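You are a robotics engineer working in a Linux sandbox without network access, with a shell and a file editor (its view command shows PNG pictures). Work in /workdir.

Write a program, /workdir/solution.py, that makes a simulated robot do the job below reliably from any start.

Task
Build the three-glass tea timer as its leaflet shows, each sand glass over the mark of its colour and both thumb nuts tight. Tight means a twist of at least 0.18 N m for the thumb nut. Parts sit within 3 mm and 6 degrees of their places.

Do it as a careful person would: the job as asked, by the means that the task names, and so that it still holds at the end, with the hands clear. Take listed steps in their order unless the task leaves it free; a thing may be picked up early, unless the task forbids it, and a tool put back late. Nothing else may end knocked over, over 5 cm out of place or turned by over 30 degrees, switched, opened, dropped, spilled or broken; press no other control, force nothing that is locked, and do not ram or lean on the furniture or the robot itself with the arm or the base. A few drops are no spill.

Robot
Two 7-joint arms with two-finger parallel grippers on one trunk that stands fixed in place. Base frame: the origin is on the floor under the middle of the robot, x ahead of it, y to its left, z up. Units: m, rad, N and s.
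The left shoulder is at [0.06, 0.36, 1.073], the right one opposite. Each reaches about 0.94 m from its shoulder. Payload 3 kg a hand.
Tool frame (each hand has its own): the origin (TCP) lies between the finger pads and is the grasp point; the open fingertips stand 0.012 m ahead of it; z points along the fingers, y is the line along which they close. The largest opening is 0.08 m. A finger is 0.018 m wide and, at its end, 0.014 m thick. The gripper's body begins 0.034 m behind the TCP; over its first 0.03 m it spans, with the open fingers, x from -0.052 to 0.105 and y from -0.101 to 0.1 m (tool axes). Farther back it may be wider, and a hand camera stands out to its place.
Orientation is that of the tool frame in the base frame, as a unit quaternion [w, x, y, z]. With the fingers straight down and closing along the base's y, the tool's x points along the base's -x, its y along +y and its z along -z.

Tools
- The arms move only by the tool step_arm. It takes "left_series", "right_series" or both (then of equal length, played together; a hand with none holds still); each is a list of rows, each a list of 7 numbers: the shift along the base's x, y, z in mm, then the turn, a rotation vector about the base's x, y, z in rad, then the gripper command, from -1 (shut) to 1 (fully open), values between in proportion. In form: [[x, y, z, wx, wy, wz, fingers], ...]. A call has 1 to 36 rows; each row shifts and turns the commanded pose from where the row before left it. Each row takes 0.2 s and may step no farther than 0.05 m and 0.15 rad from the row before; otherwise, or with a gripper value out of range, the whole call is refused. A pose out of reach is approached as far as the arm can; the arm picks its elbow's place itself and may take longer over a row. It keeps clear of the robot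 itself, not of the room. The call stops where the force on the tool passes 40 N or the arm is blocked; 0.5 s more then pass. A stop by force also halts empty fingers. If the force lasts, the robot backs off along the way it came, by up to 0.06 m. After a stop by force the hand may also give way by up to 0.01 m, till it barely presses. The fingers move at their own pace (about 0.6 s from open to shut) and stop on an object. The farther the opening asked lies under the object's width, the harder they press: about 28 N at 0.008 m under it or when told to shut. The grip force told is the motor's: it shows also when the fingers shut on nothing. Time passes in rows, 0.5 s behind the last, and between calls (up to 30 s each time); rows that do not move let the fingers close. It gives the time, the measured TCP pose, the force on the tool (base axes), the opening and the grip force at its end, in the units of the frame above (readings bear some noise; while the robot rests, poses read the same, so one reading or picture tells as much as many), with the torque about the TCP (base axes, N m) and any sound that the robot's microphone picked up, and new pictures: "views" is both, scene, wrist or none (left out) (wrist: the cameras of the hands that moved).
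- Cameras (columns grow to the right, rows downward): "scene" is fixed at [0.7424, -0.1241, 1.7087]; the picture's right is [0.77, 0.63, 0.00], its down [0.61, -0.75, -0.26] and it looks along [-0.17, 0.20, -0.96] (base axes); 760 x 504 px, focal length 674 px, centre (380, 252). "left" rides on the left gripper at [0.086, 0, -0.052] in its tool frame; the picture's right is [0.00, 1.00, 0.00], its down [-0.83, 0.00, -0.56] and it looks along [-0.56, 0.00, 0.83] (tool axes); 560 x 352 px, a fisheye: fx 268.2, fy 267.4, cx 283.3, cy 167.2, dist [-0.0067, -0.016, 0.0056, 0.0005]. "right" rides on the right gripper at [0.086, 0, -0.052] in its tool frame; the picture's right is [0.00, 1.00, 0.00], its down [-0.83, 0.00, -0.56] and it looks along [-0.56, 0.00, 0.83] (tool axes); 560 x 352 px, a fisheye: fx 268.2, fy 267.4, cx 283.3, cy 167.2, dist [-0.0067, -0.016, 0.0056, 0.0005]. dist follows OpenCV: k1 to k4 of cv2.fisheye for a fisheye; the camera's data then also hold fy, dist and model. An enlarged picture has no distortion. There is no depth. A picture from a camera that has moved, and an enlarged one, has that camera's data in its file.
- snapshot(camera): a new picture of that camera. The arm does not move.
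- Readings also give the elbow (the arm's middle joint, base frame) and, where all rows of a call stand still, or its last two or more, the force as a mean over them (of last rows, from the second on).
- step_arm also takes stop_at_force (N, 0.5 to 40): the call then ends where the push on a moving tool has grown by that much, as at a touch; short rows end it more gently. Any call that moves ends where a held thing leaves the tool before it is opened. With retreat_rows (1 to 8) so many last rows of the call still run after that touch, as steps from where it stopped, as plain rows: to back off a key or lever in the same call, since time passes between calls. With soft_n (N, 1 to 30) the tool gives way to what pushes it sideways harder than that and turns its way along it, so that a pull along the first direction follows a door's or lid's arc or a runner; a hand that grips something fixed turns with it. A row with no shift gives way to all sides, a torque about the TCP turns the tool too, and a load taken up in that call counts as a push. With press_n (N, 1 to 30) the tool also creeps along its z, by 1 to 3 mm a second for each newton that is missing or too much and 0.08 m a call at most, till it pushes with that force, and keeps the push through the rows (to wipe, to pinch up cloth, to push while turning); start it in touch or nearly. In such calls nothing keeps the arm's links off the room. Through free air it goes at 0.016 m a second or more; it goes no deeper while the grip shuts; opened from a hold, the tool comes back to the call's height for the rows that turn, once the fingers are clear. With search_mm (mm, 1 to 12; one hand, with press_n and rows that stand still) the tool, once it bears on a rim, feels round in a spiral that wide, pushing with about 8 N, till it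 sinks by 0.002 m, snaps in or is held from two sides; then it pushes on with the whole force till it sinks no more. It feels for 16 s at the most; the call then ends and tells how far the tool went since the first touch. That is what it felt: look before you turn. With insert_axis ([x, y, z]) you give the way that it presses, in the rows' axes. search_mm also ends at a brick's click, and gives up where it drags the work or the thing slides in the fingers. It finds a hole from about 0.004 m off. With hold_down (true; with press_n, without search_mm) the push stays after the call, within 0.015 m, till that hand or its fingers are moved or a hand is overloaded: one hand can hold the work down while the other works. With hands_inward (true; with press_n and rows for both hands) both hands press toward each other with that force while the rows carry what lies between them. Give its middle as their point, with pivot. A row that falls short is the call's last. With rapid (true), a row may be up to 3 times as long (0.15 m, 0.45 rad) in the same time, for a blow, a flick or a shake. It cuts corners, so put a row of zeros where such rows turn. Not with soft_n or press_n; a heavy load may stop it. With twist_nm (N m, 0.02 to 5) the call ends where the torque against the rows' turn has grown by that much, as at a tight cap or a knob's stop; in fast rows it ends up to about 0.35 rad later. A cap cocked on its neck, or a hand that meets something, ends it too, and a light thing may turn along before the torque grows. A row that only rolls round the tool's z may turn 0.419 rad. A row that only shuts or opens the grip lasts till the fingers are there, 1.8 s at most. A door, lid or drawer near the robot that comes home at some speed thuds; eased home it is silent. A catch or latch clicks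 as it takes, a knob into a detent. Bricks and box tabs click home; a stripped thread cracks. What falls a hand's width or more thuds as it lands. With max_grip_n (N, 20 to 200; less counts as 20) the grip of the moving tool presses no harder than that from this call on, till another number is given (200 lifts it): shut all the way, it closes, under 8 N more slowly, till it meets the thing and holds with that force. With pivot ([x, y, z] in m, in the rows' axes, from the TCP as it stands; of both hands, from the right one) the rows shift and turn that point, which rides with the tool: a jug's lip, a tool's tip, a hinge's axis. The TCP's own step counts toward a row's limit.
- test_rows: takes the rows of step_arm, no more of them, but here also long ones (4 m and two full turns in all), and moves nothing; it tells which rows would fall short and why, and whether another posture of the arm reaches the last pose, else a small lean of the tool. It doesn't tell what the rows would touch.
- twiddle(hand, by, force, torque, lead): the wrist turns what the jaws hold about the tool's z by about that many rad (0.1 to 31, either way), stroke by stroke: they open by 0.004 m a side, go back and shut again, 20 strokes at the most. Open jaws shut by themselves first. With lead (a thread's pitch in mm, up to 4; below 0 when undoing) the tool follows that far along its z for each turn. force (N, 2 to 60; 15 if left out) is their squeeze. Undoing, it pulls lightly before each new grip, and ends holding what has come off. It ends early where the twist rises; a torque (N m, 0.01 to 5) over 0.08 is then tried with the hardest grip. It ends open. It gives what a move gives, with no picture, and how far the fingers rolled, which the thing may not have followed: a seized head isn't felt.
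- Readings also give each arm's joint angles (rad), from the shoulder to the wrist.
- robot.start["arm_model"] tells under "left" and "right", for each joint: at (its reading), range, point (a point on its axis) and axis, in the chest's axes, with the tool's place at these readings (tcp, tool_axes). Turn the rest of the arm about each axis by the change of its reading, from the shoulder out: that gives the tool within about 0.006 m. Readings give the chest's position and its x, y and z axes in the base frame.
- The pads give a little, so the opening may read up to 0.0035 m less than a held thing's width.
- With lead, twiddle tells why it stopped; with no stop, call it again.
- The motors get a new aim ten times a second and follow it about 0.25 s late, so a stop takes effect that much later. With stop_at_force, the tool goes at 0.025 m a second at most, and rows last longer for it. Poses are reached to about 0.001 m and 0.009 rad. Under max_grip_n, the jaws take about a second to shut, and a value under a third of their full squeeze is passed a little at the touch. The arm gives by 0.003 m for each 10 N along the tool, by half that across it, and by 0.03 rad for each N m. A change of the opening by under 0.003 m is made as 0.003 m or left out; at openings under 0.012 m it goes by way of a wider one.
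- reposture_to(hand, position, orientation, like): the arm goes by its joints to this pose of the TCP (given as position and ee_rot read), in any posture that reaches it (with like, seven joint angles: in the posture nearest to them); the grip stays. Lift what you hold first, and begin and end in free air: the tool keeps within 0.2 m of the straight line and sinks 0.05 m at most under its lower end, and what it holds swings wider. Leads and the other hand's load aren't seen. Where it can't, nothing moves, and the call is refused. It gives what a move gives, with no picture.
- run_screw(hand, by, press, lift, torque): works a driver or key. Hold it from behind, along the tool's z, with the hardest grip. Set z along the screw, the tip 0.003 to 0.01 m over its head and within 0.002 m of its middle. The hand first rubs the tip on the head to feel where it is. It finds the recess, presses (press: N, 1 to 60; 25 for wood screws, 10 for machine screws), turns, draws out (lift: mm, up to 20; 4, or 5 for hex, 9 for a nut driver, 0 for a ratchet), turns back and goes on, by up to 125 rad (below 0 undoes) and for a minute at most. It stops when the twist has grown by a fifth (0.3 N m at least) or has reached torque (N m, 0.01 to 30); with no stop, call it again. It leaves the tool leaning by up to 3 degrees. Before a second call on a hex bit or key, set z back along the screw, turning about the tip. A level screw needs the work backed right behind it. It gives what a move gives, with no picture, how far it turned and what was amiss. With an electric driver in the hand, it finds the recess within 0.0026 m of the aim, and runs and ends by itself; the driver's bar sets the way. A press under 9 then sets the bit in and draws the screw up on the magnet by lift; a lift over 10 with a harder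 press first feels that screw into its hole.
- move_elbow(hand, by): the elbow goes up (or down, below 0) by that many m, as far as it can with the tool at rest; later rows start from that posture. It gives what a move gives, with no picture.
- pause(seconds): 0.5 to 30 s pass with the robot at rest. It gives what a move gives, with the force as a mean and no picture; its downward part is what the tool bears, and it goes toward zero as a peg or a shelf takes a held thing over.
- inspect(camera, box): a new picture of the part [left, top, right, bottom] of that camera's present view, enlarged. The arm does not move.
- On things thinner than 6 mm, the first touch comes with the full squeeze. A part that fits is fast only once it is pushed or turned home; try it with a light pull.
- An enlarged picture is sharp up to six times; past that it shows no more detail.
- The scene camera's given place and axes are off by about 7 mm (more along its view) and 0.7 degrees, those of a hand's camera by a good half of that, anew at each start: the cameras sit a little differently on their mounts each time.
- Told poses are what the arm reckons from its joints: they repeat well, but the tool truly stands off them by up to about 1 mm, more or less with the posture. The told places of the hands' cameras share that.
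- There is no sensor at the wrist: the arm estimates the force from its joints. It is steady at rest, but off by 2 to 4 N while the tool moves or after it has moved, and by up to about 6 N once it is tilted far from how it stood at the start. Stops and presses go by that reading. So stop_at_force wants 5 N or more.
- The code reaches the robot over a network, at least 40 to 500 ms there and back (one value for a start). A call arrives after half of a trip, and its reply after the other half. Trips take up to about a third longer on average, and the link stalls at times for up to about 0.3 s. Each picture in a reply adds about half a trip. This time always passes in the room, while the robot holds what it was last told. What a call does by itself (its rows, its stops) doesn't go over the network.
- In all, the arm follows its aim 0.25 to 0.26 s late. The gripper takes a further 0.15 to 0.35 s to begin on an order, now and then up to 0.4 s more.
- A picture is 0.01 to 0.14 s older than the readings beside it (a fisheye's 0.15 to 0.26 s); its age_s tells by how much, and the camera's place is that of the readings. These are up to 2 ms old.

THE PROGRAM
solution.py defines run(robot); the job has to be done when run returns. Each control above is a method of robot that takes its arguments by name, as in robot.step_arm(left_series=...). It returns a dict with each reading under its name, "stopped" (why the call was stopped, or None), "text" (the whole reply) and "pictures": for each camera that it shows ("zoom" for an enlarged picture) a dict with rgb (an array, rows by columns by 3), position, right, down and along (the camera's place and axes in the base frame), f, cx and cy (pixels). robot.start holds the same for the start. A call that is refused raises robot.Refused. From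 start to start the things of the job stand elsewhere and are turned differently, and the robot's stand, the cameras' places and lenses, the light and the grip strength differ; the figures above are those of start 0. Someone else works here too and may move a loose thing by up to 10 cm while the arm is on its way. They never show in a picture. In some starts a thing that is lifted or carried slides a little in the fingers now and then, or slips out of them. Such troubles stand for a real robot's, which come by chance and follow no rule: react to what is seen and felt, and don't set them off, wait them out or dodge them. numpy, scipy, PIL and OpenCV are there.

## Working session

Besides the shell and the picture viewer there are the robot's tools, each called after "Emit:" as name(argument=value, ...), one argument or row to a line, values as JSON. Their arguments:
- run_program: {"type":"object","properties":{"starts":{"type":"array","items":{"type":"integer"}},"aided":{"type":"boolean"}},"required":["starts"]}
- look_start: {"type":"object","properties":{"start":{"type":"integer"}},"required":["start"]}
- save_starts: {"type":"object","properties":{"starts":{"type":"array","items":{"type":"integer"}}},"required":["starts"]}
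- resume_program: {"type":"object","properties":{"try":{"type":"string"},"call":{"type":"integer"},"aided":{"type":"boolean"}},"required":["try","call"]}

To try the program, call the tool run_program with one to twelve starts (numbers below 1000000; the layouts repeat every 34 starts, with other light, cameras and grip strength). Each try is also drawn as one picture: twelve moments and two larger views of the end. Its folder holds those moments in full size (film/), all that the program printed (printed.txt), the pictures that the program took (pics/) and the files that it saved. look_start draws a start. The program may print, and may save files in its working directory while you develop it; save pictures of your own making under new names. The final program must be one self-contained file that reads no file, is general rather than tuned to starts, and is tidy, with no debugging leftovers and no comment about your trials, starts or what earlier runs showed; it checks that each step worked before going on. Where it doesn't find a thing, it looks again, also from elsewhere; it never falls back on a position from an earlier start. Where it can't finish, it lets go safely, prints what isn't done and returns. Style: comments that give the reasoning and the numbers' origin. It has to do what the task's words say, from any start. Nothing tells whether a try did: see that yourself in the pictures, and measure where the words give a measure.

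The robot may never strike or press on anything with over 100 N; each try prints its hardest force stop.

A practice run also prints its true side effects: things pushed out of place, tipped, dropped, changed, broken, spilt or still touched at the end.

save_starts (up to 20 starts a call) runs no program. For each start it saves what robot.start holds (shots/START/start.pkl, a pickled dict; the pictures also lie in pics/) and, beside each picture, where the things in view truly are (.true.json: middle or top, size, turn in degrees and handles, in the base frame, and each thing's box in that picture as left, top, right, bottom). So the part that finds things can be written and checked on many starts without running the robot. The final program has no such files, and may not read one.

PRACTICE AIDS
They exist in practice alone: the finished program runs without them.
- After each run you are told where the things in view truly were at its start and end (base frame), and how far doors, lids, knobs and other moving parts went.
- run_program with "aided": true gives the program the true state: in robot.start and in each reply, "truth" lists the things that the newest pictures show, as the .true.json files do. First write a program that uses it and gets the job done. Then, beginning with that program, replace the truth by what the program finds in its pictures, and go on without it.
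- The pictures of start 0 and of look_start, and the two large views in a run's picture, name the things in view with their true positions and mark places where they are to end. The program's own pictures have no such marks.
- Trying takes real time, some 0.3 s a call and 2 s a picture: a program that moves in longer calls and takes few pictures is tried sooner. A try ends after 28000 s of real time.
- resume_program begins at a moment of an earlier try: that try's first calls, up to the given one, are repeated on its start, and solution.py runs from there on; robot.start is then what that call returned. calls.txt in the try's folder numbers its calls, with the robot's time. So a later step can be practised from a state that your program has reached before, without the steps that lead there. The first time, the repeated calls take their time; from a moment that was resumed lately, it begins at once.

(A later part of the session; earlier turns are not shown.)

```bash
cd /workdir; sed -n 1,290p dev/h_job.py
```

```text
# ---------------------------------------------------------------------------- the job
# Where the survey is taken from: x, tilt, and y for each hand. It is moved a little each time it is repeated.
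STATIONS = [(0.42, -15, {"left": 0.28, "right": -0.08}), (0.57, -10, {"left": 0.14, "right": -0.24}),
            (0.70, 0, {"left": 0.26, "right": -0.08})]
STATION_SHIFTS = [(0, 0, 0, 0), (0.04, -0.05, 0.01, 25), (-0.04, 0.04, 0.03, -25), (0.02, 0.08, 0.05, 0)]     # x, y, z, yaw
SURVEY_Z = 1.1      # 0.1 over the leaflet's top
# Where to try a part that has missed its seat: mm along and across the camera's view, which is less sure along it.
PROBES = [(0, 0), (0, 0), (1.5, 0), (-1.5, 0), (0, 1.5), (0, -1.5), (3, 0), (-3, 0)]
# The rod stands 8 mm proud of the bar, and the mouth of the nut takes up nearly 2 of them.
NUT_TRAVEL = 0.0061
WELL_TIGHT = 0.22       # N m: the gauge is good to 0.04
FRICTION_ARM = 0.009    # the fingers slip on the nut at 0.01 N m, or a little less, for each N of grip or press
# A nut that slips rolls along a pad, 7 mm in a stroke this long; from 9 mm on it would roll out of the fingers.
SHORT_STROKE = 30
BEARS = 0.06            # N m: while a nut runs free, the gauge stays under 0.05
PRESS = 13              # N: with it a weak hand turns half as hard again; much more, and jolts stop the arm
STIFFNESS = 1850.0      # N/m: a hand that is sent on past a touch presses with about this much


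class Job:
    def __init__(self, robot):
        readings = dict(robot.start)
        self.arms = [Arm(robot, name, readings) for name in ("left", "right")]
        self.planner = Planner(self.arms)
        self.bench = None
        self.calibrated = False
        self.surveys = 0
        self.site_checked = False
        self.slack = {}         # for each nut's seat: how high the nut stands over the bar, by the count of its turns
        self.twists = {seat: [] for seat in NUT_SEATS}      # and the twist that it bore, each time that it was tightened

    # ------------------------------------------------------------------------ getting about
    @property
    def holder(self):
        return next((arm for arm in self.arms if arm.load), None)

    def regroup(self, arm):
        """Straight up, and into the easy posture high over the table."""
        arm.fly(arm.aim.at_height(max(ready_pose(arm).p[2], arm.aim.p[2])))
        arm.unwind(ready_pose(arm))

    def park(self, arm):
        """Beside the trunk, where there is no room to roll the wrist."""
        if not arm.waits:
            self.regroup(arm)
            arm.move(Pose(PARK * [1, arm.side, 1], arm.aim.yaw))
            arm.waits = True

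    def use(self, arm):
        """One arm moves at a time; the other waits."""
        self.park(next(other for other in self.arms if other is not arm))
        if arm.waits:
            arm.move(replace(ready_pose(arm), yaw=arm.aim.yaw))
        arm.waits, self.planner.active = False, arm

    def travel(self, arm, goal):
        """Get the hand there, clear of everything. If it falls short, once more from the easy posture."""
        self.use(arm)
        if arm.is_wound and not arm.load:
            self.regroup(arm)
        for last in (False, True):
            stop = arm.move(*self.planner.way(self.bench, arm, goal), step=0.02 if arm.load else 0.03)
            self.check_hold(arm)
            if not stop and arm.is_at(goal):
                return
            arm.take_measured_as_aim()
            if last or stop not in (None, "out of reach"):
                self.planner.snags.append((arm, goal))
                raise Lost(f"the {arm.name} hand did not get where it should ({stop or 'it fell short'})")
            self.regroup(arm)

    def check_hold(self, arm):
        if arm.load and not arm.holds(HANDLING[arm.load.kind].width):
            part, arm.load = arm.held, None
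            if part.kind == "base":     # it is looked for where it was last, and the same way round
                self.bench = self.bench.plus(part.settled(self.bench.table))
            raise Lost(f"the {part.name} is not in the fingers")

    def empty_hand(self, arm):
        """Whatever is stuck in the shut fingers, unknown how, is lowered till it rests, and let go."""
        arm.call("pause", seconds=1.0)
        if arm.fingers == -1 and arm["width"] > 0.004:
            arm.take_measured_as_aim()
            arm.lower(arm.position[2] - self.bench.table - 0.02)
            arm.load = None
            arm.set_opening(arm["width"] + 0.016)

    # ------------------------------------------------------------------------ looking
    def take_stock(self):
        """Find everything anew, and calibrate the cameras if that is still to do."""
        *shift, yaw = STATION_SHIFTS[self.surveys % len(STATION_SHIFTS)]
        self.surveys += 1
        views = []
        if self.planner.active:
            if not self.planner.active.load:
                self.empty_hand(self.planner.active)
            self.regroup(self.planner.active)
        for arm in sorted(self.arms, key=lambda arm: arm is not self.planner.active):
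            self.use(arm)
            arm.ask_opening(0.0)        # shut fingers hide least
            for x, tilt, y in STATIONS:
                arm.fly(Pose(np.add((x, y[arm.name], SURVEY_Z), shift), yaw, tilt))
                views.append(look(arm))
            if arm.table_colour is None:
                arm.table_colour, arm.strength = table_colour(views[-len(STATIONS):]), arm["grip_force"]
        if not self.calibrated:
            self.calibrate_cameras(views, yaw)
        survey = Survey(views, self.bench.table)
        held = self.holder.held if self.holder else None
        if held and held.kind == "base":
            return
        base = survey.find_base(self.bench)
        if base is None:
            raise Lost("the base is not to be seen")
        self.bench = survey.inventory(self.bench.plus(base), held)
        self.site_checked = False

    def calibrate_cameras(self, views, yaw):
        survey, decoys = Survey(views, table_height(views)), self.bench.decoys if self.bench else ()
        self.bench = Bench(survey.table, survey.on_table, Part("base", up(survey.table)))
        # As yet the two cameras disagree by up to 1 cm, so one of them judges.
        base = survey.find_base(self.bench, judges=views[-len(STATIONS):], spread=(6, 6, 6, 0, 0, 3), decoys=decoys)
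        if base is None:
            raise Lost("the base is not to be seen")
        heights = []
        for arm in sorted(self.arms, key=lambda arm: arm is not self.planner.active):
            self.use(arm)
            outward = (base.p - arm.shoulder) * [1, 1, 0]
            spot = base.p - unit(outward) * max(np.linalg.norm(outward) - 0.73, 0)
            arm.fly(Pose(spot + up(0.35), arm.own_yaw(spot)))
            close = [look(arm, Part("pads", arm.position, arm.orientation).corners())]
            for height, swing in ((0.29, 80), (0.2, 0), (0.2, -80), (0.2, -160)):       # the rods are 0.126 tall
                arm.move(arm.within_reach(Pose(spot + up(height), arm.own_yaw(spot) + arm.side * swing + yaw / 2)))
                close.append(look(arm, base.corners(), 0.02))
            base, share = calibrate(arm, close, base)
            if share < 0.62:        # a true fit gets 0.7 and more, a false one 0.55 at most
                self.bench = replace(self.bench, decoys=(base,))
                raise Lost(f"the {arm.name} camera could not be calibrated")
            heights.append(base.p[2])
        self.calibrated = True
        self.bench = replace(self.bench, table=np.mean(heights), base=replace(base, p=np.r_[base.p[:2], np.mean(heights)]))

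    def around(self, arm, parts):
        """What may hide the parts."""
        return [thing for thing in self.bench.things if thing not in parts] + ([arm.held] if arm.load else [])

    def see_timer(self, arm, view):
        """Measure the timer anew, first close to where it was. Gives whether it was there."""
        for spread in ((2.5, 2.5, 0.5, 0, 0, 1.5), (6, 6, 0.5, 0, 0, 6)):
            timer, share = fit([view], self.bench.timer, spread, self.around(arm, self.bench.timer))
            if share > SEEN:
                self.bench = self.bench.plus(timer[0])
                return True
        return False

    def see_load(self, arm, view):
        """Measure how the part sits in the fingers: as it was grasped, unless it has plainly slid. One that
        was picked up lying may also have swung down about the closing line."""
        frame, held = turn_z(arm.aim.yaw), arm.held
        swings = range(-90, 91, 15) if abs(upright_tilt(arm.load)) > 45 else (0,)
        guesses = [moved([held], np.r_[0, 0, 0, 0, np.radians(swing), 0], arm.position, frame) for swing in swings]
        firm = fit([view], [held], (0.7, 0.3, 1.5, 0.5, 0.7, 0.5), pivot=arm.position, frame=frame)
        slid = likelier(*(fit([view], guess, (3, 0.5, 7, 1, 7, 1), pivot=arm.position, frame=frame) for guess in guesses))
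        [part], share = slid if slid[1] > firm[1] + 0.1 else firm
        if share > SEEN:
            arm.load = part.seen_from(arm.position, arm.orientation)

    def follow_timer(self, arm):
        """Look for the timer round where it was, with whatever the hand holds."""
        views, was = [], self.bench.base.p
        for dx, dy in ((-0.1, 0.08), (0.0, 0.0), (-0.1, -0.08)):
            self.travel(arm, arm.within_reach(replace(arm.aim, p=was + [dx, dy, 0.33])))
            views.append(look(arm))
        base = Survey(views, self.bench.table).find_base(self.bench)
        if base is None:
            raise Lost("the base is not where it was")
        self.bench = self.bench.plus(base)

    def read_marks(self):
        sights = {side: self.planner.side_view(self.bench, side) for side in (-1, 1)}
        for side in sorted(filter(sights.get, sights), key=lambda side: sights[side][0] is not self.planner.active):
            arm, pose = sights[side]
            self.travel(arm, pose)
            view = look(arm, self.bench.base.corners())
            marks = marks_seen(view, self.bench.base, side) if self.see_timer(arm, view) else ()
            if marks:
                self.bench = replace(self.bench, marks=marks)
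                return
            self.planner.snags.append((arm, pose))
        raise Lost("the colour marks could not be read")

    def examine(self, part):
        """Look closely at a part that has been moved or has fallen."""
        sight, views = self.planner.round_views(self.bench, part), []
        for pose in sight[1] if sight else ():
            self.use(sight[0])
            sight[0].ask_opening(0.0)
            self.travel(sight[0], pose)
            views.append(look(sight[0], part.corners(), 0.03))
        self.bench = self.bench.without(part)
        found = how_it_rests(views, part, self.bench) if views else None
        if found is None:
            self.bench = replace(self.bench, decoys=(*self.bench.decoys, part))
            raise Lost(f"what looked like the {part.name} is none")
        seats = [seat for seat in self.bench.next_seats() if seat.kind != "nut" and found.lean < 5
                 and np.linalg.norm(self.bench.on(seat).p - found.p) < 0.004]
        self.bench = self.bench.plus(found, *seats[:1])

    # ------------------------------------------------------------------------ moving parts
    def pick(self, move):
        arm, part, how = move.arm, move.part, HANDLING[move.part.kind]
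        self.use(arm)
        arm.ask_opening(how.opening)
        self.travel(arm, move.pick.shifted(up(how.look)))
        view = look(arm, part.corners(), 0.02)
        parts = self.bench.timer if part.kind == "base" else [part]
        turn = 3 if part.kind in ("bar", "base") else 8 * part.lies
        [found, *_], share = fit([view], parts, (4, 4, 0.5, 0, 0, turn), self.around(arm, parts))
        if share < SEEN:
            raise Lost(f"the {part.name} is not where it was")
        turn = found.R @ part.R.T
        grasp = replace(move.pick, p=found.p + turn @ (move.pick.p - part.p), yaw=move.pick.yaw + heading(turn[:, 0]))
        arm.move(grasp.shifted(up(how.look)))
        missing = arm.lower(how.look)
        if missing > 0.003:
            self.planner.snags.append((arm, grasp))
            arm.move(grasp.shifted(up(how.look)), step=0.01)
            raise Lost(f"the fingers met something on their way down to the {part.name}")
        load = found.seen_from(grasp.p, grasp.R) if part.kind == "base" else move.load
        arm.settle(grasp.shifted(up(missing)))
        arm.set_opening(0.0)
        if not arm.holds(how.width):
            self.planner.snags.append((arm, grasp))
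            self.let_go(arm, how)
            raise Lost(f"the {part.name} was not caught")
        arm.load = replace(load, p=load.p - up(missing) @ grasp.R)
        self.bench = self.bench.without(part)
        arm.move(arm.aim.shifted(up(lift_of(part))), step=0.008)
        self.check_hold(arm)

    def let_go(self, arm, how):
        arm.load = None
        arm.set_opening(how.opening)
        arm.move(arm.aim.shifted(up(how.look)), step=0.01)

    def put_down(self, move):
        arm, target, yaw = move.arm, move.target, move.place.yaw
        self.travel(arm, pose_for(arm.load, target, yaw).shifted(up(0.03)))
        for _ in range(3 if target.kind in ("pillar", "glass") else 0):     # these stay standing only if let go upright
            self.see_load(arm, look(arm, arm.held.corners()))
            planned = arm.aim.tilt
            arm.move(pose_for(arm.load, target, yaw).shifted(up(0.03)), turn=5)
            if abs(arm.aim.tilt - planned) < 5:
                break
        arm.lower(0.034)
        self.check_hold(arm)
        if target.kind == "base":       # which end is which matters for the seats
            target = replace(target, R=turn_z(arm.held.yaw))
        self.bench = self.bench.plus(target.settled(self.bench.table))
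        self.let_go(arm, HANDLING[target.kind])

    def line_up(self, move):
        """Measure the timer and the held part from over its seat. Gives whether the timer was there."""
        arm = move.arm
        hover = pose_for(arm.load, self.bench.on(move.seat, HOVER), move.place.yaw)
        if move.seat.kind == "bar":     # it would hide the timer, so it is held off to one side
            sides = [hover.shifted(up(0.03) + turn_z(hover.yaw) @ [0, y, 0]) for y in (-0.1, 0.1, -0.07, 0.07)]
            hover = min(sides, key=lambda pose: round(self.planner.pose_cost(self.bench, arm, pose, BAR_SIZE[1], 0.0)))
        self.travel(arm, hover)
        view = look(arm, np.vstack([self.bench.base.corners(), arm.held.corners()]))
        self.check_hold(arm)
        self.see_load(arm, view)
        return self.see_timer(arm, view)

    def fit_in(self, move):
        arm, seat, how = move.arm, move.seat, HANDLING[move.seat.kind]
        for probe in PROBES:
            if not self.line_up(move):
                return self.follow_timer(arm)
            offset = turn_z(move.place.yaw) @ [*probe, 0] / 1000
            hover, ready = (pose_for(arm.load, self.bench.on(seat, height), move.place.yaw).shifted(offset)
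                            for height in (HOVER, how.entry + 0.004))
            arm.move(hover.at_height(arm.aim.p[2]), hover, step=0.02)
            seated = arm.lower(hover.p[2] - ready.p[2]) < 0.001
            self.check_hold(arm)
            if seated:
                arm.settle(ready, arm.load.p)
                if seat.kind == "nut" and self.start_nut(move):
```

```bash
cd /workdir; sed -n 291,560p dev/h_job.py; cat dev/z_dev.py
```

```text
                    return None
                if seat.kind != "nut" and self.push_home(arm, how):
                    return self.leave_seated(arm, seat)
            self.check_hold(arm)
            arm.move(arm.aim.at_height(hover.p[2]), step=0.01)
        self.planner.snags.append((arm, move.place))
        return None

    def push_home(self, arm, how):
        """From 4 mm over the entry, slowly through it, then 2 mm past the seat. Gives whether it got there."""
        return arm.lower(0.009, step=0.002) < 0.002 and arm.lower(how.entry - how.rest - 0.003) < 0.0045

    def see_seated(self, arm, seat, height=None):
        """Measure the timer and the part in its seat. Gives how far that is off its place, and its share."""
        view = look(arm, np.vstack([self.bench.base.corners(), self.bench.on(seat).corners()]))
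        timer_seen = self.see_timer(arm, view)
        [found], share = fit([view], [self.bench.on(seat, height)], (0.7, 0.7, 3, 1, 1, 1), self.bench.emptied(seat).things)
        if not timer_seen and share < SEEN:
            raise Lost("the timer is not where it was")
        return found.p - self.bench.on(seat).p, share

    def leave_seated(self, arm, seat):
        self.bench = self.bench.plus(arm.held, seat)
        self.let_go(arm, HANDLING[seat.kind])
        offset, share = self.see_seated(arm, seat)
        if share < SEEN or np.linalg.norm(offset) > 0.003:
            self.bench = self.bench.emptied(seat)
            raise Lost(f"the {seat.name} is not in its seat")

    # ------------------------------------------------------------------------ the nuts
    def start_nut(self, move):
        """Set the nut on its rod, give it one stroke and try it with a light pull, which lifts
        that end of the timer if the thread has caught. Gives whether it has."""
        arm, seat = move.arm, move.seat
        arm.lower(0.011, step=0.002)
        arm.move(arm.aim.shifted(up(-0.001)))
        self.check_hold(arm)
        nut, start = arm.load.carried_by(arm.aim.p, arm.aim.R), arm.aim.yaw
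        stroke = [pose_for(arm.load, replace(nut, R=np.eye(3)), start - angle).shifted(up(-NUT_PITCH * angle / 360))
                  for angle in np.arange(7.5, move.stroke + 1, 7.5)]
        arm.move(*stroke, turn=8)
        arm.move(stroke[-1].shifted(up(0.007)), step=0.002)
        rod = self.bench.base.point(seat.x, 0, ROD_TOP)
        view = look(arm, self.bench.base.corners())
        [base, *_], share = fit([view], self.bench.timer, (1, 1, 4, 1, 1.5, 4), self.around(arm, self.bench.timer), rod, self.bench.base.R)
        if arm.holds(HANDLING["nut"].width):        # or else it has drawn itself out of the fingers, and was fast, too
            if share > SEEN and base.point(seat.x, 0, ROD_TOP)[2] - rod[2] < 0.002:
                return False
            arm.move(stroke[-1].shifted(up(0.001)), step=0.002)
        self.bench, self.slack[seat] = self.bench.plus(nut, seat), NUT_TRAVEL - NUT_PITCH * move.stroke / 360
        self.let_go(arm, HANDLING["nut"])
        self.check_nut(arm, seat)
        return True

    def check_nut(self, arm, seat):
        """The camera tells its height to 0.7 mm only, so the count stands unless the two plainly disagree."""
        offset, share = self.see_seated(arm, seat, BAR_TOP + NUT_TRAVEL / 2)
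        if share < PERHAPS:
            self.bench = self.bench.emptied(seat)
            raise Lost("there is no nut on the rod")
        if abs(offset[2] - self.slack[seat]) > 0.002:
            self.slack[seat] = np.clip(offset[2] - 0.0007, 0, NUT_TRAVEL)

    def slide_timer(self, arm, poses, goal):
        how, was = HANDLING["bar"], self.bench.base
        self.use(arm)
        arm.ask_opening(how.opening)
        self.travel(arm, poses[0].shifted(up(0.05)))
        if not self.see_timer(arm, look(arm, was.corners())):
            raise Lost("the timer is not where it was")
        poses = [replace(pose, p=pose.p + self.bench.base.p - was.p, yaw=pose.yaw + wrap(self.bench.base.yaw - was.yaw)) for pose in poses]
        arm.move(poses[0].shifted(up(0.05)))
        if arm.lower(0.05) < 0.003:
            arm.settle(poses[0])
            arm.set_opening(0.0)
            if arm.holds(how.width):
                held = self.bench.base.seen_from(arm.position, turn_z(arm.aim.yaw))
                arm.move(*poses[1:], step=0.004, turn=3)
                self.bench = self.bench.plus(held.carried_by(arm.position, turn_z(arm.aim.yaw)).settled(self.bench.table))
        self.let_go(arm, replace(how, look=0.05))
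        if not self.see_timer(arm, look(arm, goal.corners())) or flat_distance(self.bench.base.point(ROD_X), goal.point(ROD_X)) > 0.01:
            self.planner.snags.append((arm, poses[0]))
            raise Lost("the timer did not slide along")

    def press(self, arm, force):
        """Each pad has a step at the TCP's level. Gripped below it, the nut bears a press on that step."""
        before, level, press = arm["wrist_force"][2], arm.aim.p[2], 0.0
        for _ in range(3):
            if abs(force - press) > 1.5 and level - arm.aim.p[2] < 0.012:
                arm.move(arm.aim.shifted(up((press - force) / STIFFNESS)), step=0.003)
                press = arm.call("pause", seconds=0.5)[f"{arm.name}_wrist_force"][2] - before

    def stroke(self, plan, seat, yaw, angle, press=0):
        """Grip the nut, turn it and let go. Gives the twist at the end. The wrist's own reading is far too coarse, but
        the helper feels how the timer's far end presses on it, a known lever away. What it reads jumps by 1 or 2 N now
        and then, so only a push counts that has come with the stroke and goes with the grip, and that the grip can give."""
        arm, how = plan.arm, HANDLING["nut"]
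        if not self.see_timer(arm, look(arm)):
            raise Lost("the timer has not stayed between the hands")
        grasp = Pose(self.bench.on(seat).p + how.holds[0] + up(self.slack[seat] + (0.0035 if press else 0.001)), yaw)
        arm.move(replace(grasp, yaw=arm.aim.yaw))
        arm.move(grasp, turn=20)
        arm.settle(grasp)
        forces = [plan.helper["wrist_force"]]
        arm.set_opening(0.0)
        if not arm.holds(how.width):
            raise Lost("the nut was not caught")
        most = FRICTION_ARM * (arm["grip_force"] + press)
        # Each stroke shifts the timer by a few mm. Unless that is undone, its end creeps past the helper.
        drift = (grasp.p - plan.first.p) * [1, 1, 0]
        if np.linalg.norm(drift) > 0.002:
            arm.move(arm.aim.shifted(-drift), step=0.002)
            self.bench = self.bench.plus(replace(self.bench.base, p=self.bench.base.p - drift))
        self.press(arm, press)
        advance = min(NUT_PITCH * angle / 360, self.slack[seat])
        stop = arm.move(replace(arm.aim.shifted(up(-advance)), yaw=arm.aim.yaw - angle), turn=15 if advance else 1)
        self.slack[seat] -= advance
        if stop or arm.position[2] - FINGERTIP < self.bench.table + BAR_TOP + 0.001:      # on the bar, they turn that instead
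            most = self.slack[seat] = 0.0
        forces.append(plan.helper["wrist_force"])
        arm.ease_off()
        arm.set_opening(0.036)
        before, during, after = np.array([*forces, plan.helper["wrist_force"]]) @ swing_of(self.bench.base, seat)
        return min(2 * ROD_X * (during - max(before, after)), most)

    def short_stroke(self, plan, seat, press):
        """A slow one, with the fingers closing across the timer, as it pushes back that way."""
        yaws = plan.first.yaw - np.arange(0, plan.stroke - SHORT_STROKE + 1, 5)
        yaw = min(yaws, key=lambda yaw: round(abs(wrap(yaw - SHORT_STROKE / 2 - self.bench.base.yaw, 180))))
        return self.stroke(plan, seat, yaw, SHORT_STROKE, press)

    def screw_home(self, plan, seat):
        """Long strokes while the nut runs free, then short ones; it takes two or three from the bar to tight. If six
        have borne without showing that, the fingers slip, and six more follow with a press. Gives the second highest
        twist: one may be a fluke."""
        while self.slack[seat] > NUT_PITCH / 36:
            self.stroke(plan, seat, plan.first.yaw, min(plan.stroke, 360 * self.slack[seat] / NUT_PITCH))
        self.slack[seat], twists, pressed = 0.0, [0.0, 0.0], 0
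        for _ in range(40):     # the camera would not show a count that is two turns out
            slips = pressed or sum(twist > BEARS for twist in twists) == 6
            twists = sorted([*twists, self.short_stroke(plan, seat, PRESS if slips else 0)])
            pressed += bool(slips)
            if twists[-2] >= WELL_TIGHT or pressed == 6:
                return twists[-2]
        raise Lost("the nut does not come to bear")

    def tighten(self, seats):
        """Tighten the one of those nuts that is easier to get at."""
        plan, seat = min(((self.planner.tightening(self.bench, seat), seat) for seat in seats), key=lambda way: way[0].cost)
        if plan.slide:
            self.slide_timer(*plan.slide)
            plan = self.planner.steadied(self.bench, seat)
        if plan.arm is None:
            raise Lost("the two hands cannot get at the timer together")
        arm, helper = plan.arm, plan.helper
        self.use(helper)
        helper.ask_opening(0.0)
        self.regroup(helper)        # from any other posture, its elbow may swing far out as the hand leans over
        self.travel(helper, plan.stop.shifted(up(0.05)))
        if helper.lower(0.05) > 0.003:
            self.planner.snags.append((helper, plan.stop))
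            raise Lost("the fingers met something on their way down beside the bar")
        helper.waits, self.bench = True, replace(self.bench, helper=helper.balls(plan.stop))
        try:
            self.use(arm)
            arm.ask_opening(HANDLING["nut"].opening)
            self.travel(arm, plan.first.shifted(up(0.04)))
            self.check_nut(arm, seat)
            arm.move(replace(plan.first, p=self.bench.on(seat).p + HANDLING["nut"].holds[0] + up(0.04)))
            arm.lower(0.039 - self.slack[seat])
            twist = self.screw_home(plan, seat)
            self.let_go(arm, HANDLING["nut"])
            self.check_nut(arm, seat)
            if self.slack[seat] > NUT_PITCH:
                raise Lost("the nut has not come down on the bar")
            self.twists[seat].append(twist)
        finally:        # whatever has happened, the hands leave one after the other
            arm.ease_off()
            arm.set_opening(HANDLING["nut"].opening)
            self.park(arm)
            helper.waits, self.planner.active = False, helper
            self.bench = replace(self.bench, helper=np.zeros((0, 4)))
            helper.move(plan.stop.shifted(0.004 * swing_of(self.bench.base, seat)), plan.stop.shifted(up(0.05)), step=0.01)

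    # ------------------------------------------------------------------------ all of it
    def slack_nuts(self):
        """Those that are not shown to be tight, and have not had two tries."""
        return [seat for seat, twists in self.twists.items() if max(twists, default=0.0) < TIGHT and len(twists) < 2]

    def next_step(self):
        if not self.bench.empty_seats():
            return self.tighten(self.slack_nuts())
        if self.holder:
            return self.go_on_with_load(self.holder)
        seats, move = self.bench.next_seats(), None
        doubtful = [part for part in self.bench.loose if part.name == seats[0].name and not part.sure]
        if doubtful:
            return self.examine(doubtful[0])
        if not self.site_checked and all(seat.kind == "pillar" for seat in self.bench.filled):      # glasses would fall out
            self.site_checked, move = True, self.planner.base_move(self.bench)
        if not move and not self.bench.marks and seats[0].kind == "glass":
            return self.read_marks()
        move = move or self.planner.step(self.bench)[0]
        if move.arm is None:
            raise Lost(f"no {seats[0].name} is to be seen within reach")
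        self.pick(move)
        return self.fit_in(move) if move.seat else self.put_down(move)

    def go_on_with_load(self, arm):
        move = self.planner.step(self.bench, arm.held)[0] if arm.load.kind != "base" else Move()
        return self.fit_in(move) if move.seat else self.put_down(move) if move.arm else self.put_away(arm)

    def put_away(self, arm):
        """Set the load down wherever there is room."""
        held = arm.held
        move = self.planner.carry(self.bench, held, self.planner.places(self.bench, held, 10) or [held.settled(self.bench.table)])
        return self.put_down(move) if move.arm else self.empty_hand(arm)

    def work(self):
        lost = True
        for _ in range(80):     # it takes a dozen steps when nothing goes amiss
            try:
                if lost:
                    self.take_stock()
                lost = False
                self.next_step()
            except Lost as trouble:
                print(f"Looking again: {trouble}.")
                lost = True
            if self.surveys > 14 or not self.slack_nuts():
                break

    def finish(self):
        """Leave the hands empty and clear, and tell how things stand."""
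        try:
            if self.holder:
                self.put_away(self.holder)
        except Lost:
            self.empty_hand(self.planner.active)
        for arm in sorted(self.arms, key=lambda arm: arm is not self.planner.active):
            self.park(arm)
        if self.bench is None:
            return print("Not done: nothing of the timer was found.")
        to_do = [f"fit a {seat.name}" for seat in self.bench.empty_seats()]
        twists = [max(twists, default=0.0) for twists in self.twists.values()]
        to_do += ["tighten a nut" for twist in twists if twist < TIGHT]
        if to_do:
            return print(f"Not done, or not shown to be: {', '.join(to_do)}.")
        return print(f"The timer is built; its nuts bore {' and '.join(f'{twist:.2f}' for twist in twists)} N m.")


def run(robot):
    job = Job(robot)
    job.work()
    job.finish()


# ======== development wrapper
import sys, time, pickle, traceback, os
np.set_printoptions(suppress=True, precision=4, linewidth=200)
CAP = 3300; LOG = []; STATE = dict(t=0.0, n=0, calls=0, truth={}, job=None)
def log(*a):
    with open('log.txt', 'a') as f: f.write(f"[{STATE['t']:.0f} #{STATE['calls']}] " + ' '.join(str(x) for x in a) + '\n')
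_call = Arm.call
def call(self, control, **k):
    try: r = _call(self, control, **k)
    except Lost as e: log('   refused', str(e)[:200]); raise
    STATE['t'] = r.get('t', STATE['t']); STATE['calls'] += 1
    if r.get('truth'): STATE['truth'] = r['truth']
    if r.get('stopped'): log('   stop', self.name, self['position'], self['wrist_force'], r['stopped'][:70])
    if STATE['t'] > CAP: raise TimeoutError('dev cap')
    if control == 'reposture_to': log('   reposture', self.name, self['position'], self['joint angles'], self['elbow'])
    txt = r.get('text', '')
    if control in ('step_arm', 'reposture_to'):
        with open('q.txt', 'a') as f: f.write(f"{STATE['calls']} {STATE['t']:.0f} {self.name[0]} {control[0]} {len(k.get(self.name + '_series', ()))} {np.round(self['position'], 3)} {self['joint angles']} {np.round(self['elbow'], 3)}\n")
    out = self.side * (self['elbow'][1] - self.shoulder[1])
    if out > 0.045 and self['elbow'][0] > 0.05 and out > STATE.get('out', 0) + 0.01: log('   elbow', self.name, self['elbow'], self['position'], round(self.aim.yaw), round(self.aim.tilt))
    STATE['out'] = out
    for line in txt.splitlines():
        if any(w in line.lower() for w in ('sound', 'heard', 'fell short', 'out of reach', 'thud', 'click', 'crack', 'leant')): log('   text', line[:200])
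    return r
Arm.call = call
NAMES = {'base': 'timer base', 'pillar': 'timer pillar', 'bar': 'timer top bar', 'nut': 'thumb nut'}
HALF = {'base': 0.063, 'pillar': 0.045, 'bar': 0.005, 'nut': 0.008, 'glass': 0.0525}
def nearest_truth(p):
    n = NAMES.get(p.kind) or f'{p.colour} sand glass'; c = p.point(0, 0, HALF[p.kind])
    T = [t for t in STATE['truth'] or [] if t['name'] == n]
    return (min(T, key=lambda t: np.linalg.norm(c - t['centre'])), c) if T else (None, c)
def vs_truth(p):
    if p.kind not in HALF: return ''
    t, c = nearest_truth(p)
    if not t: return ''
    return f"err {np.round(1000 * (c - t['centre']), 1)}" + (f" {wrap(p.yaw - t['yaw'], 180):.1f}" if p.kind in ('base', 'bar') else '') + (f" tilt {t['tilt']}" if t.get('tilt') else '')
def overlay(view, parts, others):
    im = (np.clip(view.rgb[:, :, ::-1] / 255, 0, 1) ** 0.7 * 255).astype(np.uint8).copy()
    for o in all_outlines([view], parts, others):
        for u in view.pixels(o.points): cv2.circle(im, tuple(int(v) for v in np.round(u * 16)), 12, (0, 255, 0), -1, cv2.LINE_AA, 4)
    return im
pk = lambda L: [(q.kind, q.p, q.R, q.colour) for q in L]
def pv(v):
    pic = dict(v.picture); pic['rgb'] = cv2.imencode('.jpg', pic['rgb'], [1, 97])[1]
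    return dict(pic=pic, hand=v.arm.name, err=v.arm.camera_error, col=v.arm.table_colour, w=v.opening)
_fit = fit
def fit(views, parts, spread, others=(), pivot=None, frame=np.eye(3)):
    out, share = _fit(views, parts, spread, others, pivot, frame)
    who = sys._getframe(1).f_code.co_name
    if who in ('pick', 'see_timer', 'see_load', 'see_seated', 'start_nut'):
        STATE['n'] += 1; n = STATE['n']
        d = (out[0].p - parts[0].p) @ frame * 1000; r = np.degrees(Rotation.from_matrix(out[0].R @ parts[0].R.T).as_rotvec()) @ frame
        log(f'   fit{n} {who} {parts[0].name} {share:.2f} d {np.round(d, 1)} r {np.round(r, 1)}', vs_truth(out[0]))
        cv2.imwrite(f'fit{n:03d}.jpg', overlay(views[0], out, others))
        pickle.dump(dict(pv(views[0]), parts=pk(parts), others=pk(others), spread=spread, pivot=pivot, frame=frame, truth=STATE['truth']), open(f'fit{n:03d}.pkl', 'wb'))
    return out, share
_hir = how_it_rests
def how_it_rests(views, part, bench):
    t0 = time.process_time(); r = _hir(views, part, bench); STATE['n'] += 1; n = STATE['n']
    log(f'   rest{n}', part.name, part.middle, f'lean {part.lean:.0f} ->', (r.middle, f'lean {r.lean:.0f}', vs_truth(r)) if r else None, f'cpu {time.process_time() - t0:.0f}')
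    for i, v in enumerate(views): cv2.imwrite(f'rest{n:03d}_{i}.jpg', overlay(v, [r or part], bench.timer))
    pickle.dump(dict(views=[pv(v) for v in views], part=pk([part]), table=bench.table, timer=pk(bench.timer), loose=pk(bench.loose), fixtures=pk(bench.fixtures), truth=STATE['truth']), open(f'rest{n:03d}.pkl', 'wb'))
    return r
def traced(cls, name, show):
    f = getattr(cls, name)
    def g(self, *a, **k):
        t0 = time.process_time(); r = f(self, *a, **k); log(name, show(self, r, *a), f'cpu {time.process_time() - t0:.0f}' if time.process_time() - t0 > 3 else ''); return r
    setattr(cls, name, g)
def fm(m): return 'none' if m is None or m.arm is None else f"{m.arm.name} {m.part.name} {m.part.middle} lean {m.part.lean:.0f} -> {m.seat or (m.target.middle, round(m.target.lean))} tilt {m.pick.tilt if m.pick else 0:.0f}>{m.place.tilt:.0f} yaw {m.pick.yaw if m.pick else 0:.0f}>{m.place.yaw:.0f} cost {m.cost:.1f}"
def before(cls, name, show):
    f = getattr(cls, name)
    def g(self, *a, **k):
        log('>', name, show(self, *a)); return f(self, *a, **k)
    setattr(cls, name, g)
def rel(s, seat):
    (n, _), (b, _) = nearest_truth(s.bench.on(seat)), nearest_truth(s.bench.base)
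    return f"rel {wrap(n['yaw'] - b['yaw']):.1f} nz {n['centre'][2]:.4f} byaw {b['yaw']:.1f}" if n and b else ''
before(Job, 'pick', lambda s, m: fm(m)); before(Job, 'fit_in', lambda s, m: ''); before(Job, 'put_down', lambda s, m: fm(m)); before(Job, 'tighten', lambda s, m: m)
before(Job, 'follow_timer', lambda s, m: ''); before(Job, 'examine', lambda s, p: (p.name, p.middle, round(p.lean))); before(Job, 'take_stock', lambda s: ''); before(Job, 'finish', lambda s: '')
traced(Job, 'pick', lambda s, r, m: (m.arm['width'], m.arm['grip_force']))
traced(Job, 'read_marks', lambda s, r: s.bench.marks)
traced(Job, 'start_nut', lambda s, r, m: (r, m.arm['position'], m.stroke, rel(s, m.seat)))
def stroke_show(s, r, p, seat, yaw, angle, press=0):
    return f"{angle:.0f} P{press} T {r:.3f} slack {s.slack[seat]:.4f} z {p.arm['position'][2]} {rel(s, seat)} Fh {p.helper['wrist_force']} g {STATE.get('g')}"
traced(Job, 'stroke', stroke_show)
_press = Job.press
def press(s, a, f):
    _press(s, a, f); STATE['g'] = a['grip_force']
    if f: log('press', f"{f} z {a['position'][2]} F {a['wrist_force']}")
Job.press = press
traced(Job, 'check_nut', lambda s, r, a, seat: f"{s.slack[seat]:.4f} {rel(s, seat)}")
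traced(Job, 'slide_timer', lambda s, r, a, poses, goal: f"{a.name} goal {goal.p} {goal.yaw:.0f} got {s.bench.base.p} {s.bench.base.yaw:.0f}")
def fs(p): return 'none' if p.arm is None else f"{p.arm.name} cost {p.cost:.1f} first {p.first.p} {p.first.yaw:.0f} stroke {p.stroke} stop {p.stop.p} {p.stop.yaw:.0f} {p.stop.tilt:.0f}" + (f" slide {p.slide[0].name} {p.slide[2].p} {p.slide[2].yaw:.0f}" if p.slide else '')
before(Job, 'screw_home', lambda s, p, seat: (fs(p), seat.x))
traced(Job, 'tighten', lambda s, r, seats: s.twists.values())
traced(Job, 'take_stock', lambda s, r: ([a.strength for a in s.arms], [(p.name, p.middle.round(3), round(p.lean), p.sure, vs_truth(p)) for p in s.bench.loose if not p.sure]))
traced(Arm, 'lower', lambda s, r, d, **k: f"{d:.4f} missing {r:.4f} at {s['position']} F {s['wrist_force']}")
traced(Arm, 'settle', lambda s, r, pose, point=np.zeros(3): f"miss {np.round(1000 * (pose.p + pose.R @ point - s.position - s.orientation @ point), 1)} {np.round(np.degrees(Rotation.from_matrix(pose.R @ s.orientation.T).as_rotvec()), 1)}")
traced(Planner, 'base_move', lambda s, r, b: fm(r))
traced(Survey, 'find', lambda s, r, model, *a: f"{model[0].name} z {model[0].p[2]:.3f} lean {model[0].lean:.0f} {r[1]:.2f} " + (f"{r[0][0].p} {r[0][0].yaw:.0f}" if r[0] else ''))
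_cal = calibrate
def calibrate(arm, views, base):
    b, q = _cal(arm, views, base); log('calibrate', arm.name, f'{q:.2f}', arm.camera_error, b.p, vs_truth(b)); return b, q
_inv = Survey.inventory
def inventory(self, bench, held):
    b = _inv(self, bench, held); k = STATE['job'].surveys
    im = np.zeros((300, 400, 3), np.uint8); im[b.on_table > 0] = 80
    for pts, col in [(b.clutter, (0, 0, 255))] + [(p.surface(), (255, 128, 0) if p in b.fixtures else (0, 255, 0)) for p in b.things]:
        for x in pts: cv2.circle(im, (int((x[1] + 0.6) / CELL), int((x[0] - 0.2) / CELL)), int(col[2] > 0), col, -1)
    cv2.imwrite(f'map{k}.png', im)
    for i, v in enumerate(self.views): cv2.imwrite(f'survey{k}_{i}.jpg', overlay(v, [*b.timer, *b.loose], b.fixtures))
    pickle.dump(dict(views=[dict(pic=v.picture, hand=v.arm.name, err=v.arm.camera_error, col=v.arm.table_colour, w=v.opening) for v in self.views], table=self.table, timer=pk(b.timer), fixtures=pk(b.fixtures), loose=pk(b.loose), filled=[(s.kind, s.x, s.colour) for s in b.filled], marks=b.marks, clutter=b.clutter, on_table=b.on_table, truth=STATE['truth']), open(f'survey{k}.pkl', 'wb'))
    return b
Survey.inventory = inventory
_init = Job.__init__
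def init(self, robot): _init(self, robot); STATE['job'] = self
Job.__init__ = init
_print = print
def print(*a): log('PRINT', *a); _print(f"[{STATE['t']:.0f}]", *a)
_run = run
def run(robot):
    try: _run(robot)
    except Exception: print(traceback.format_exc()[-700:])
```

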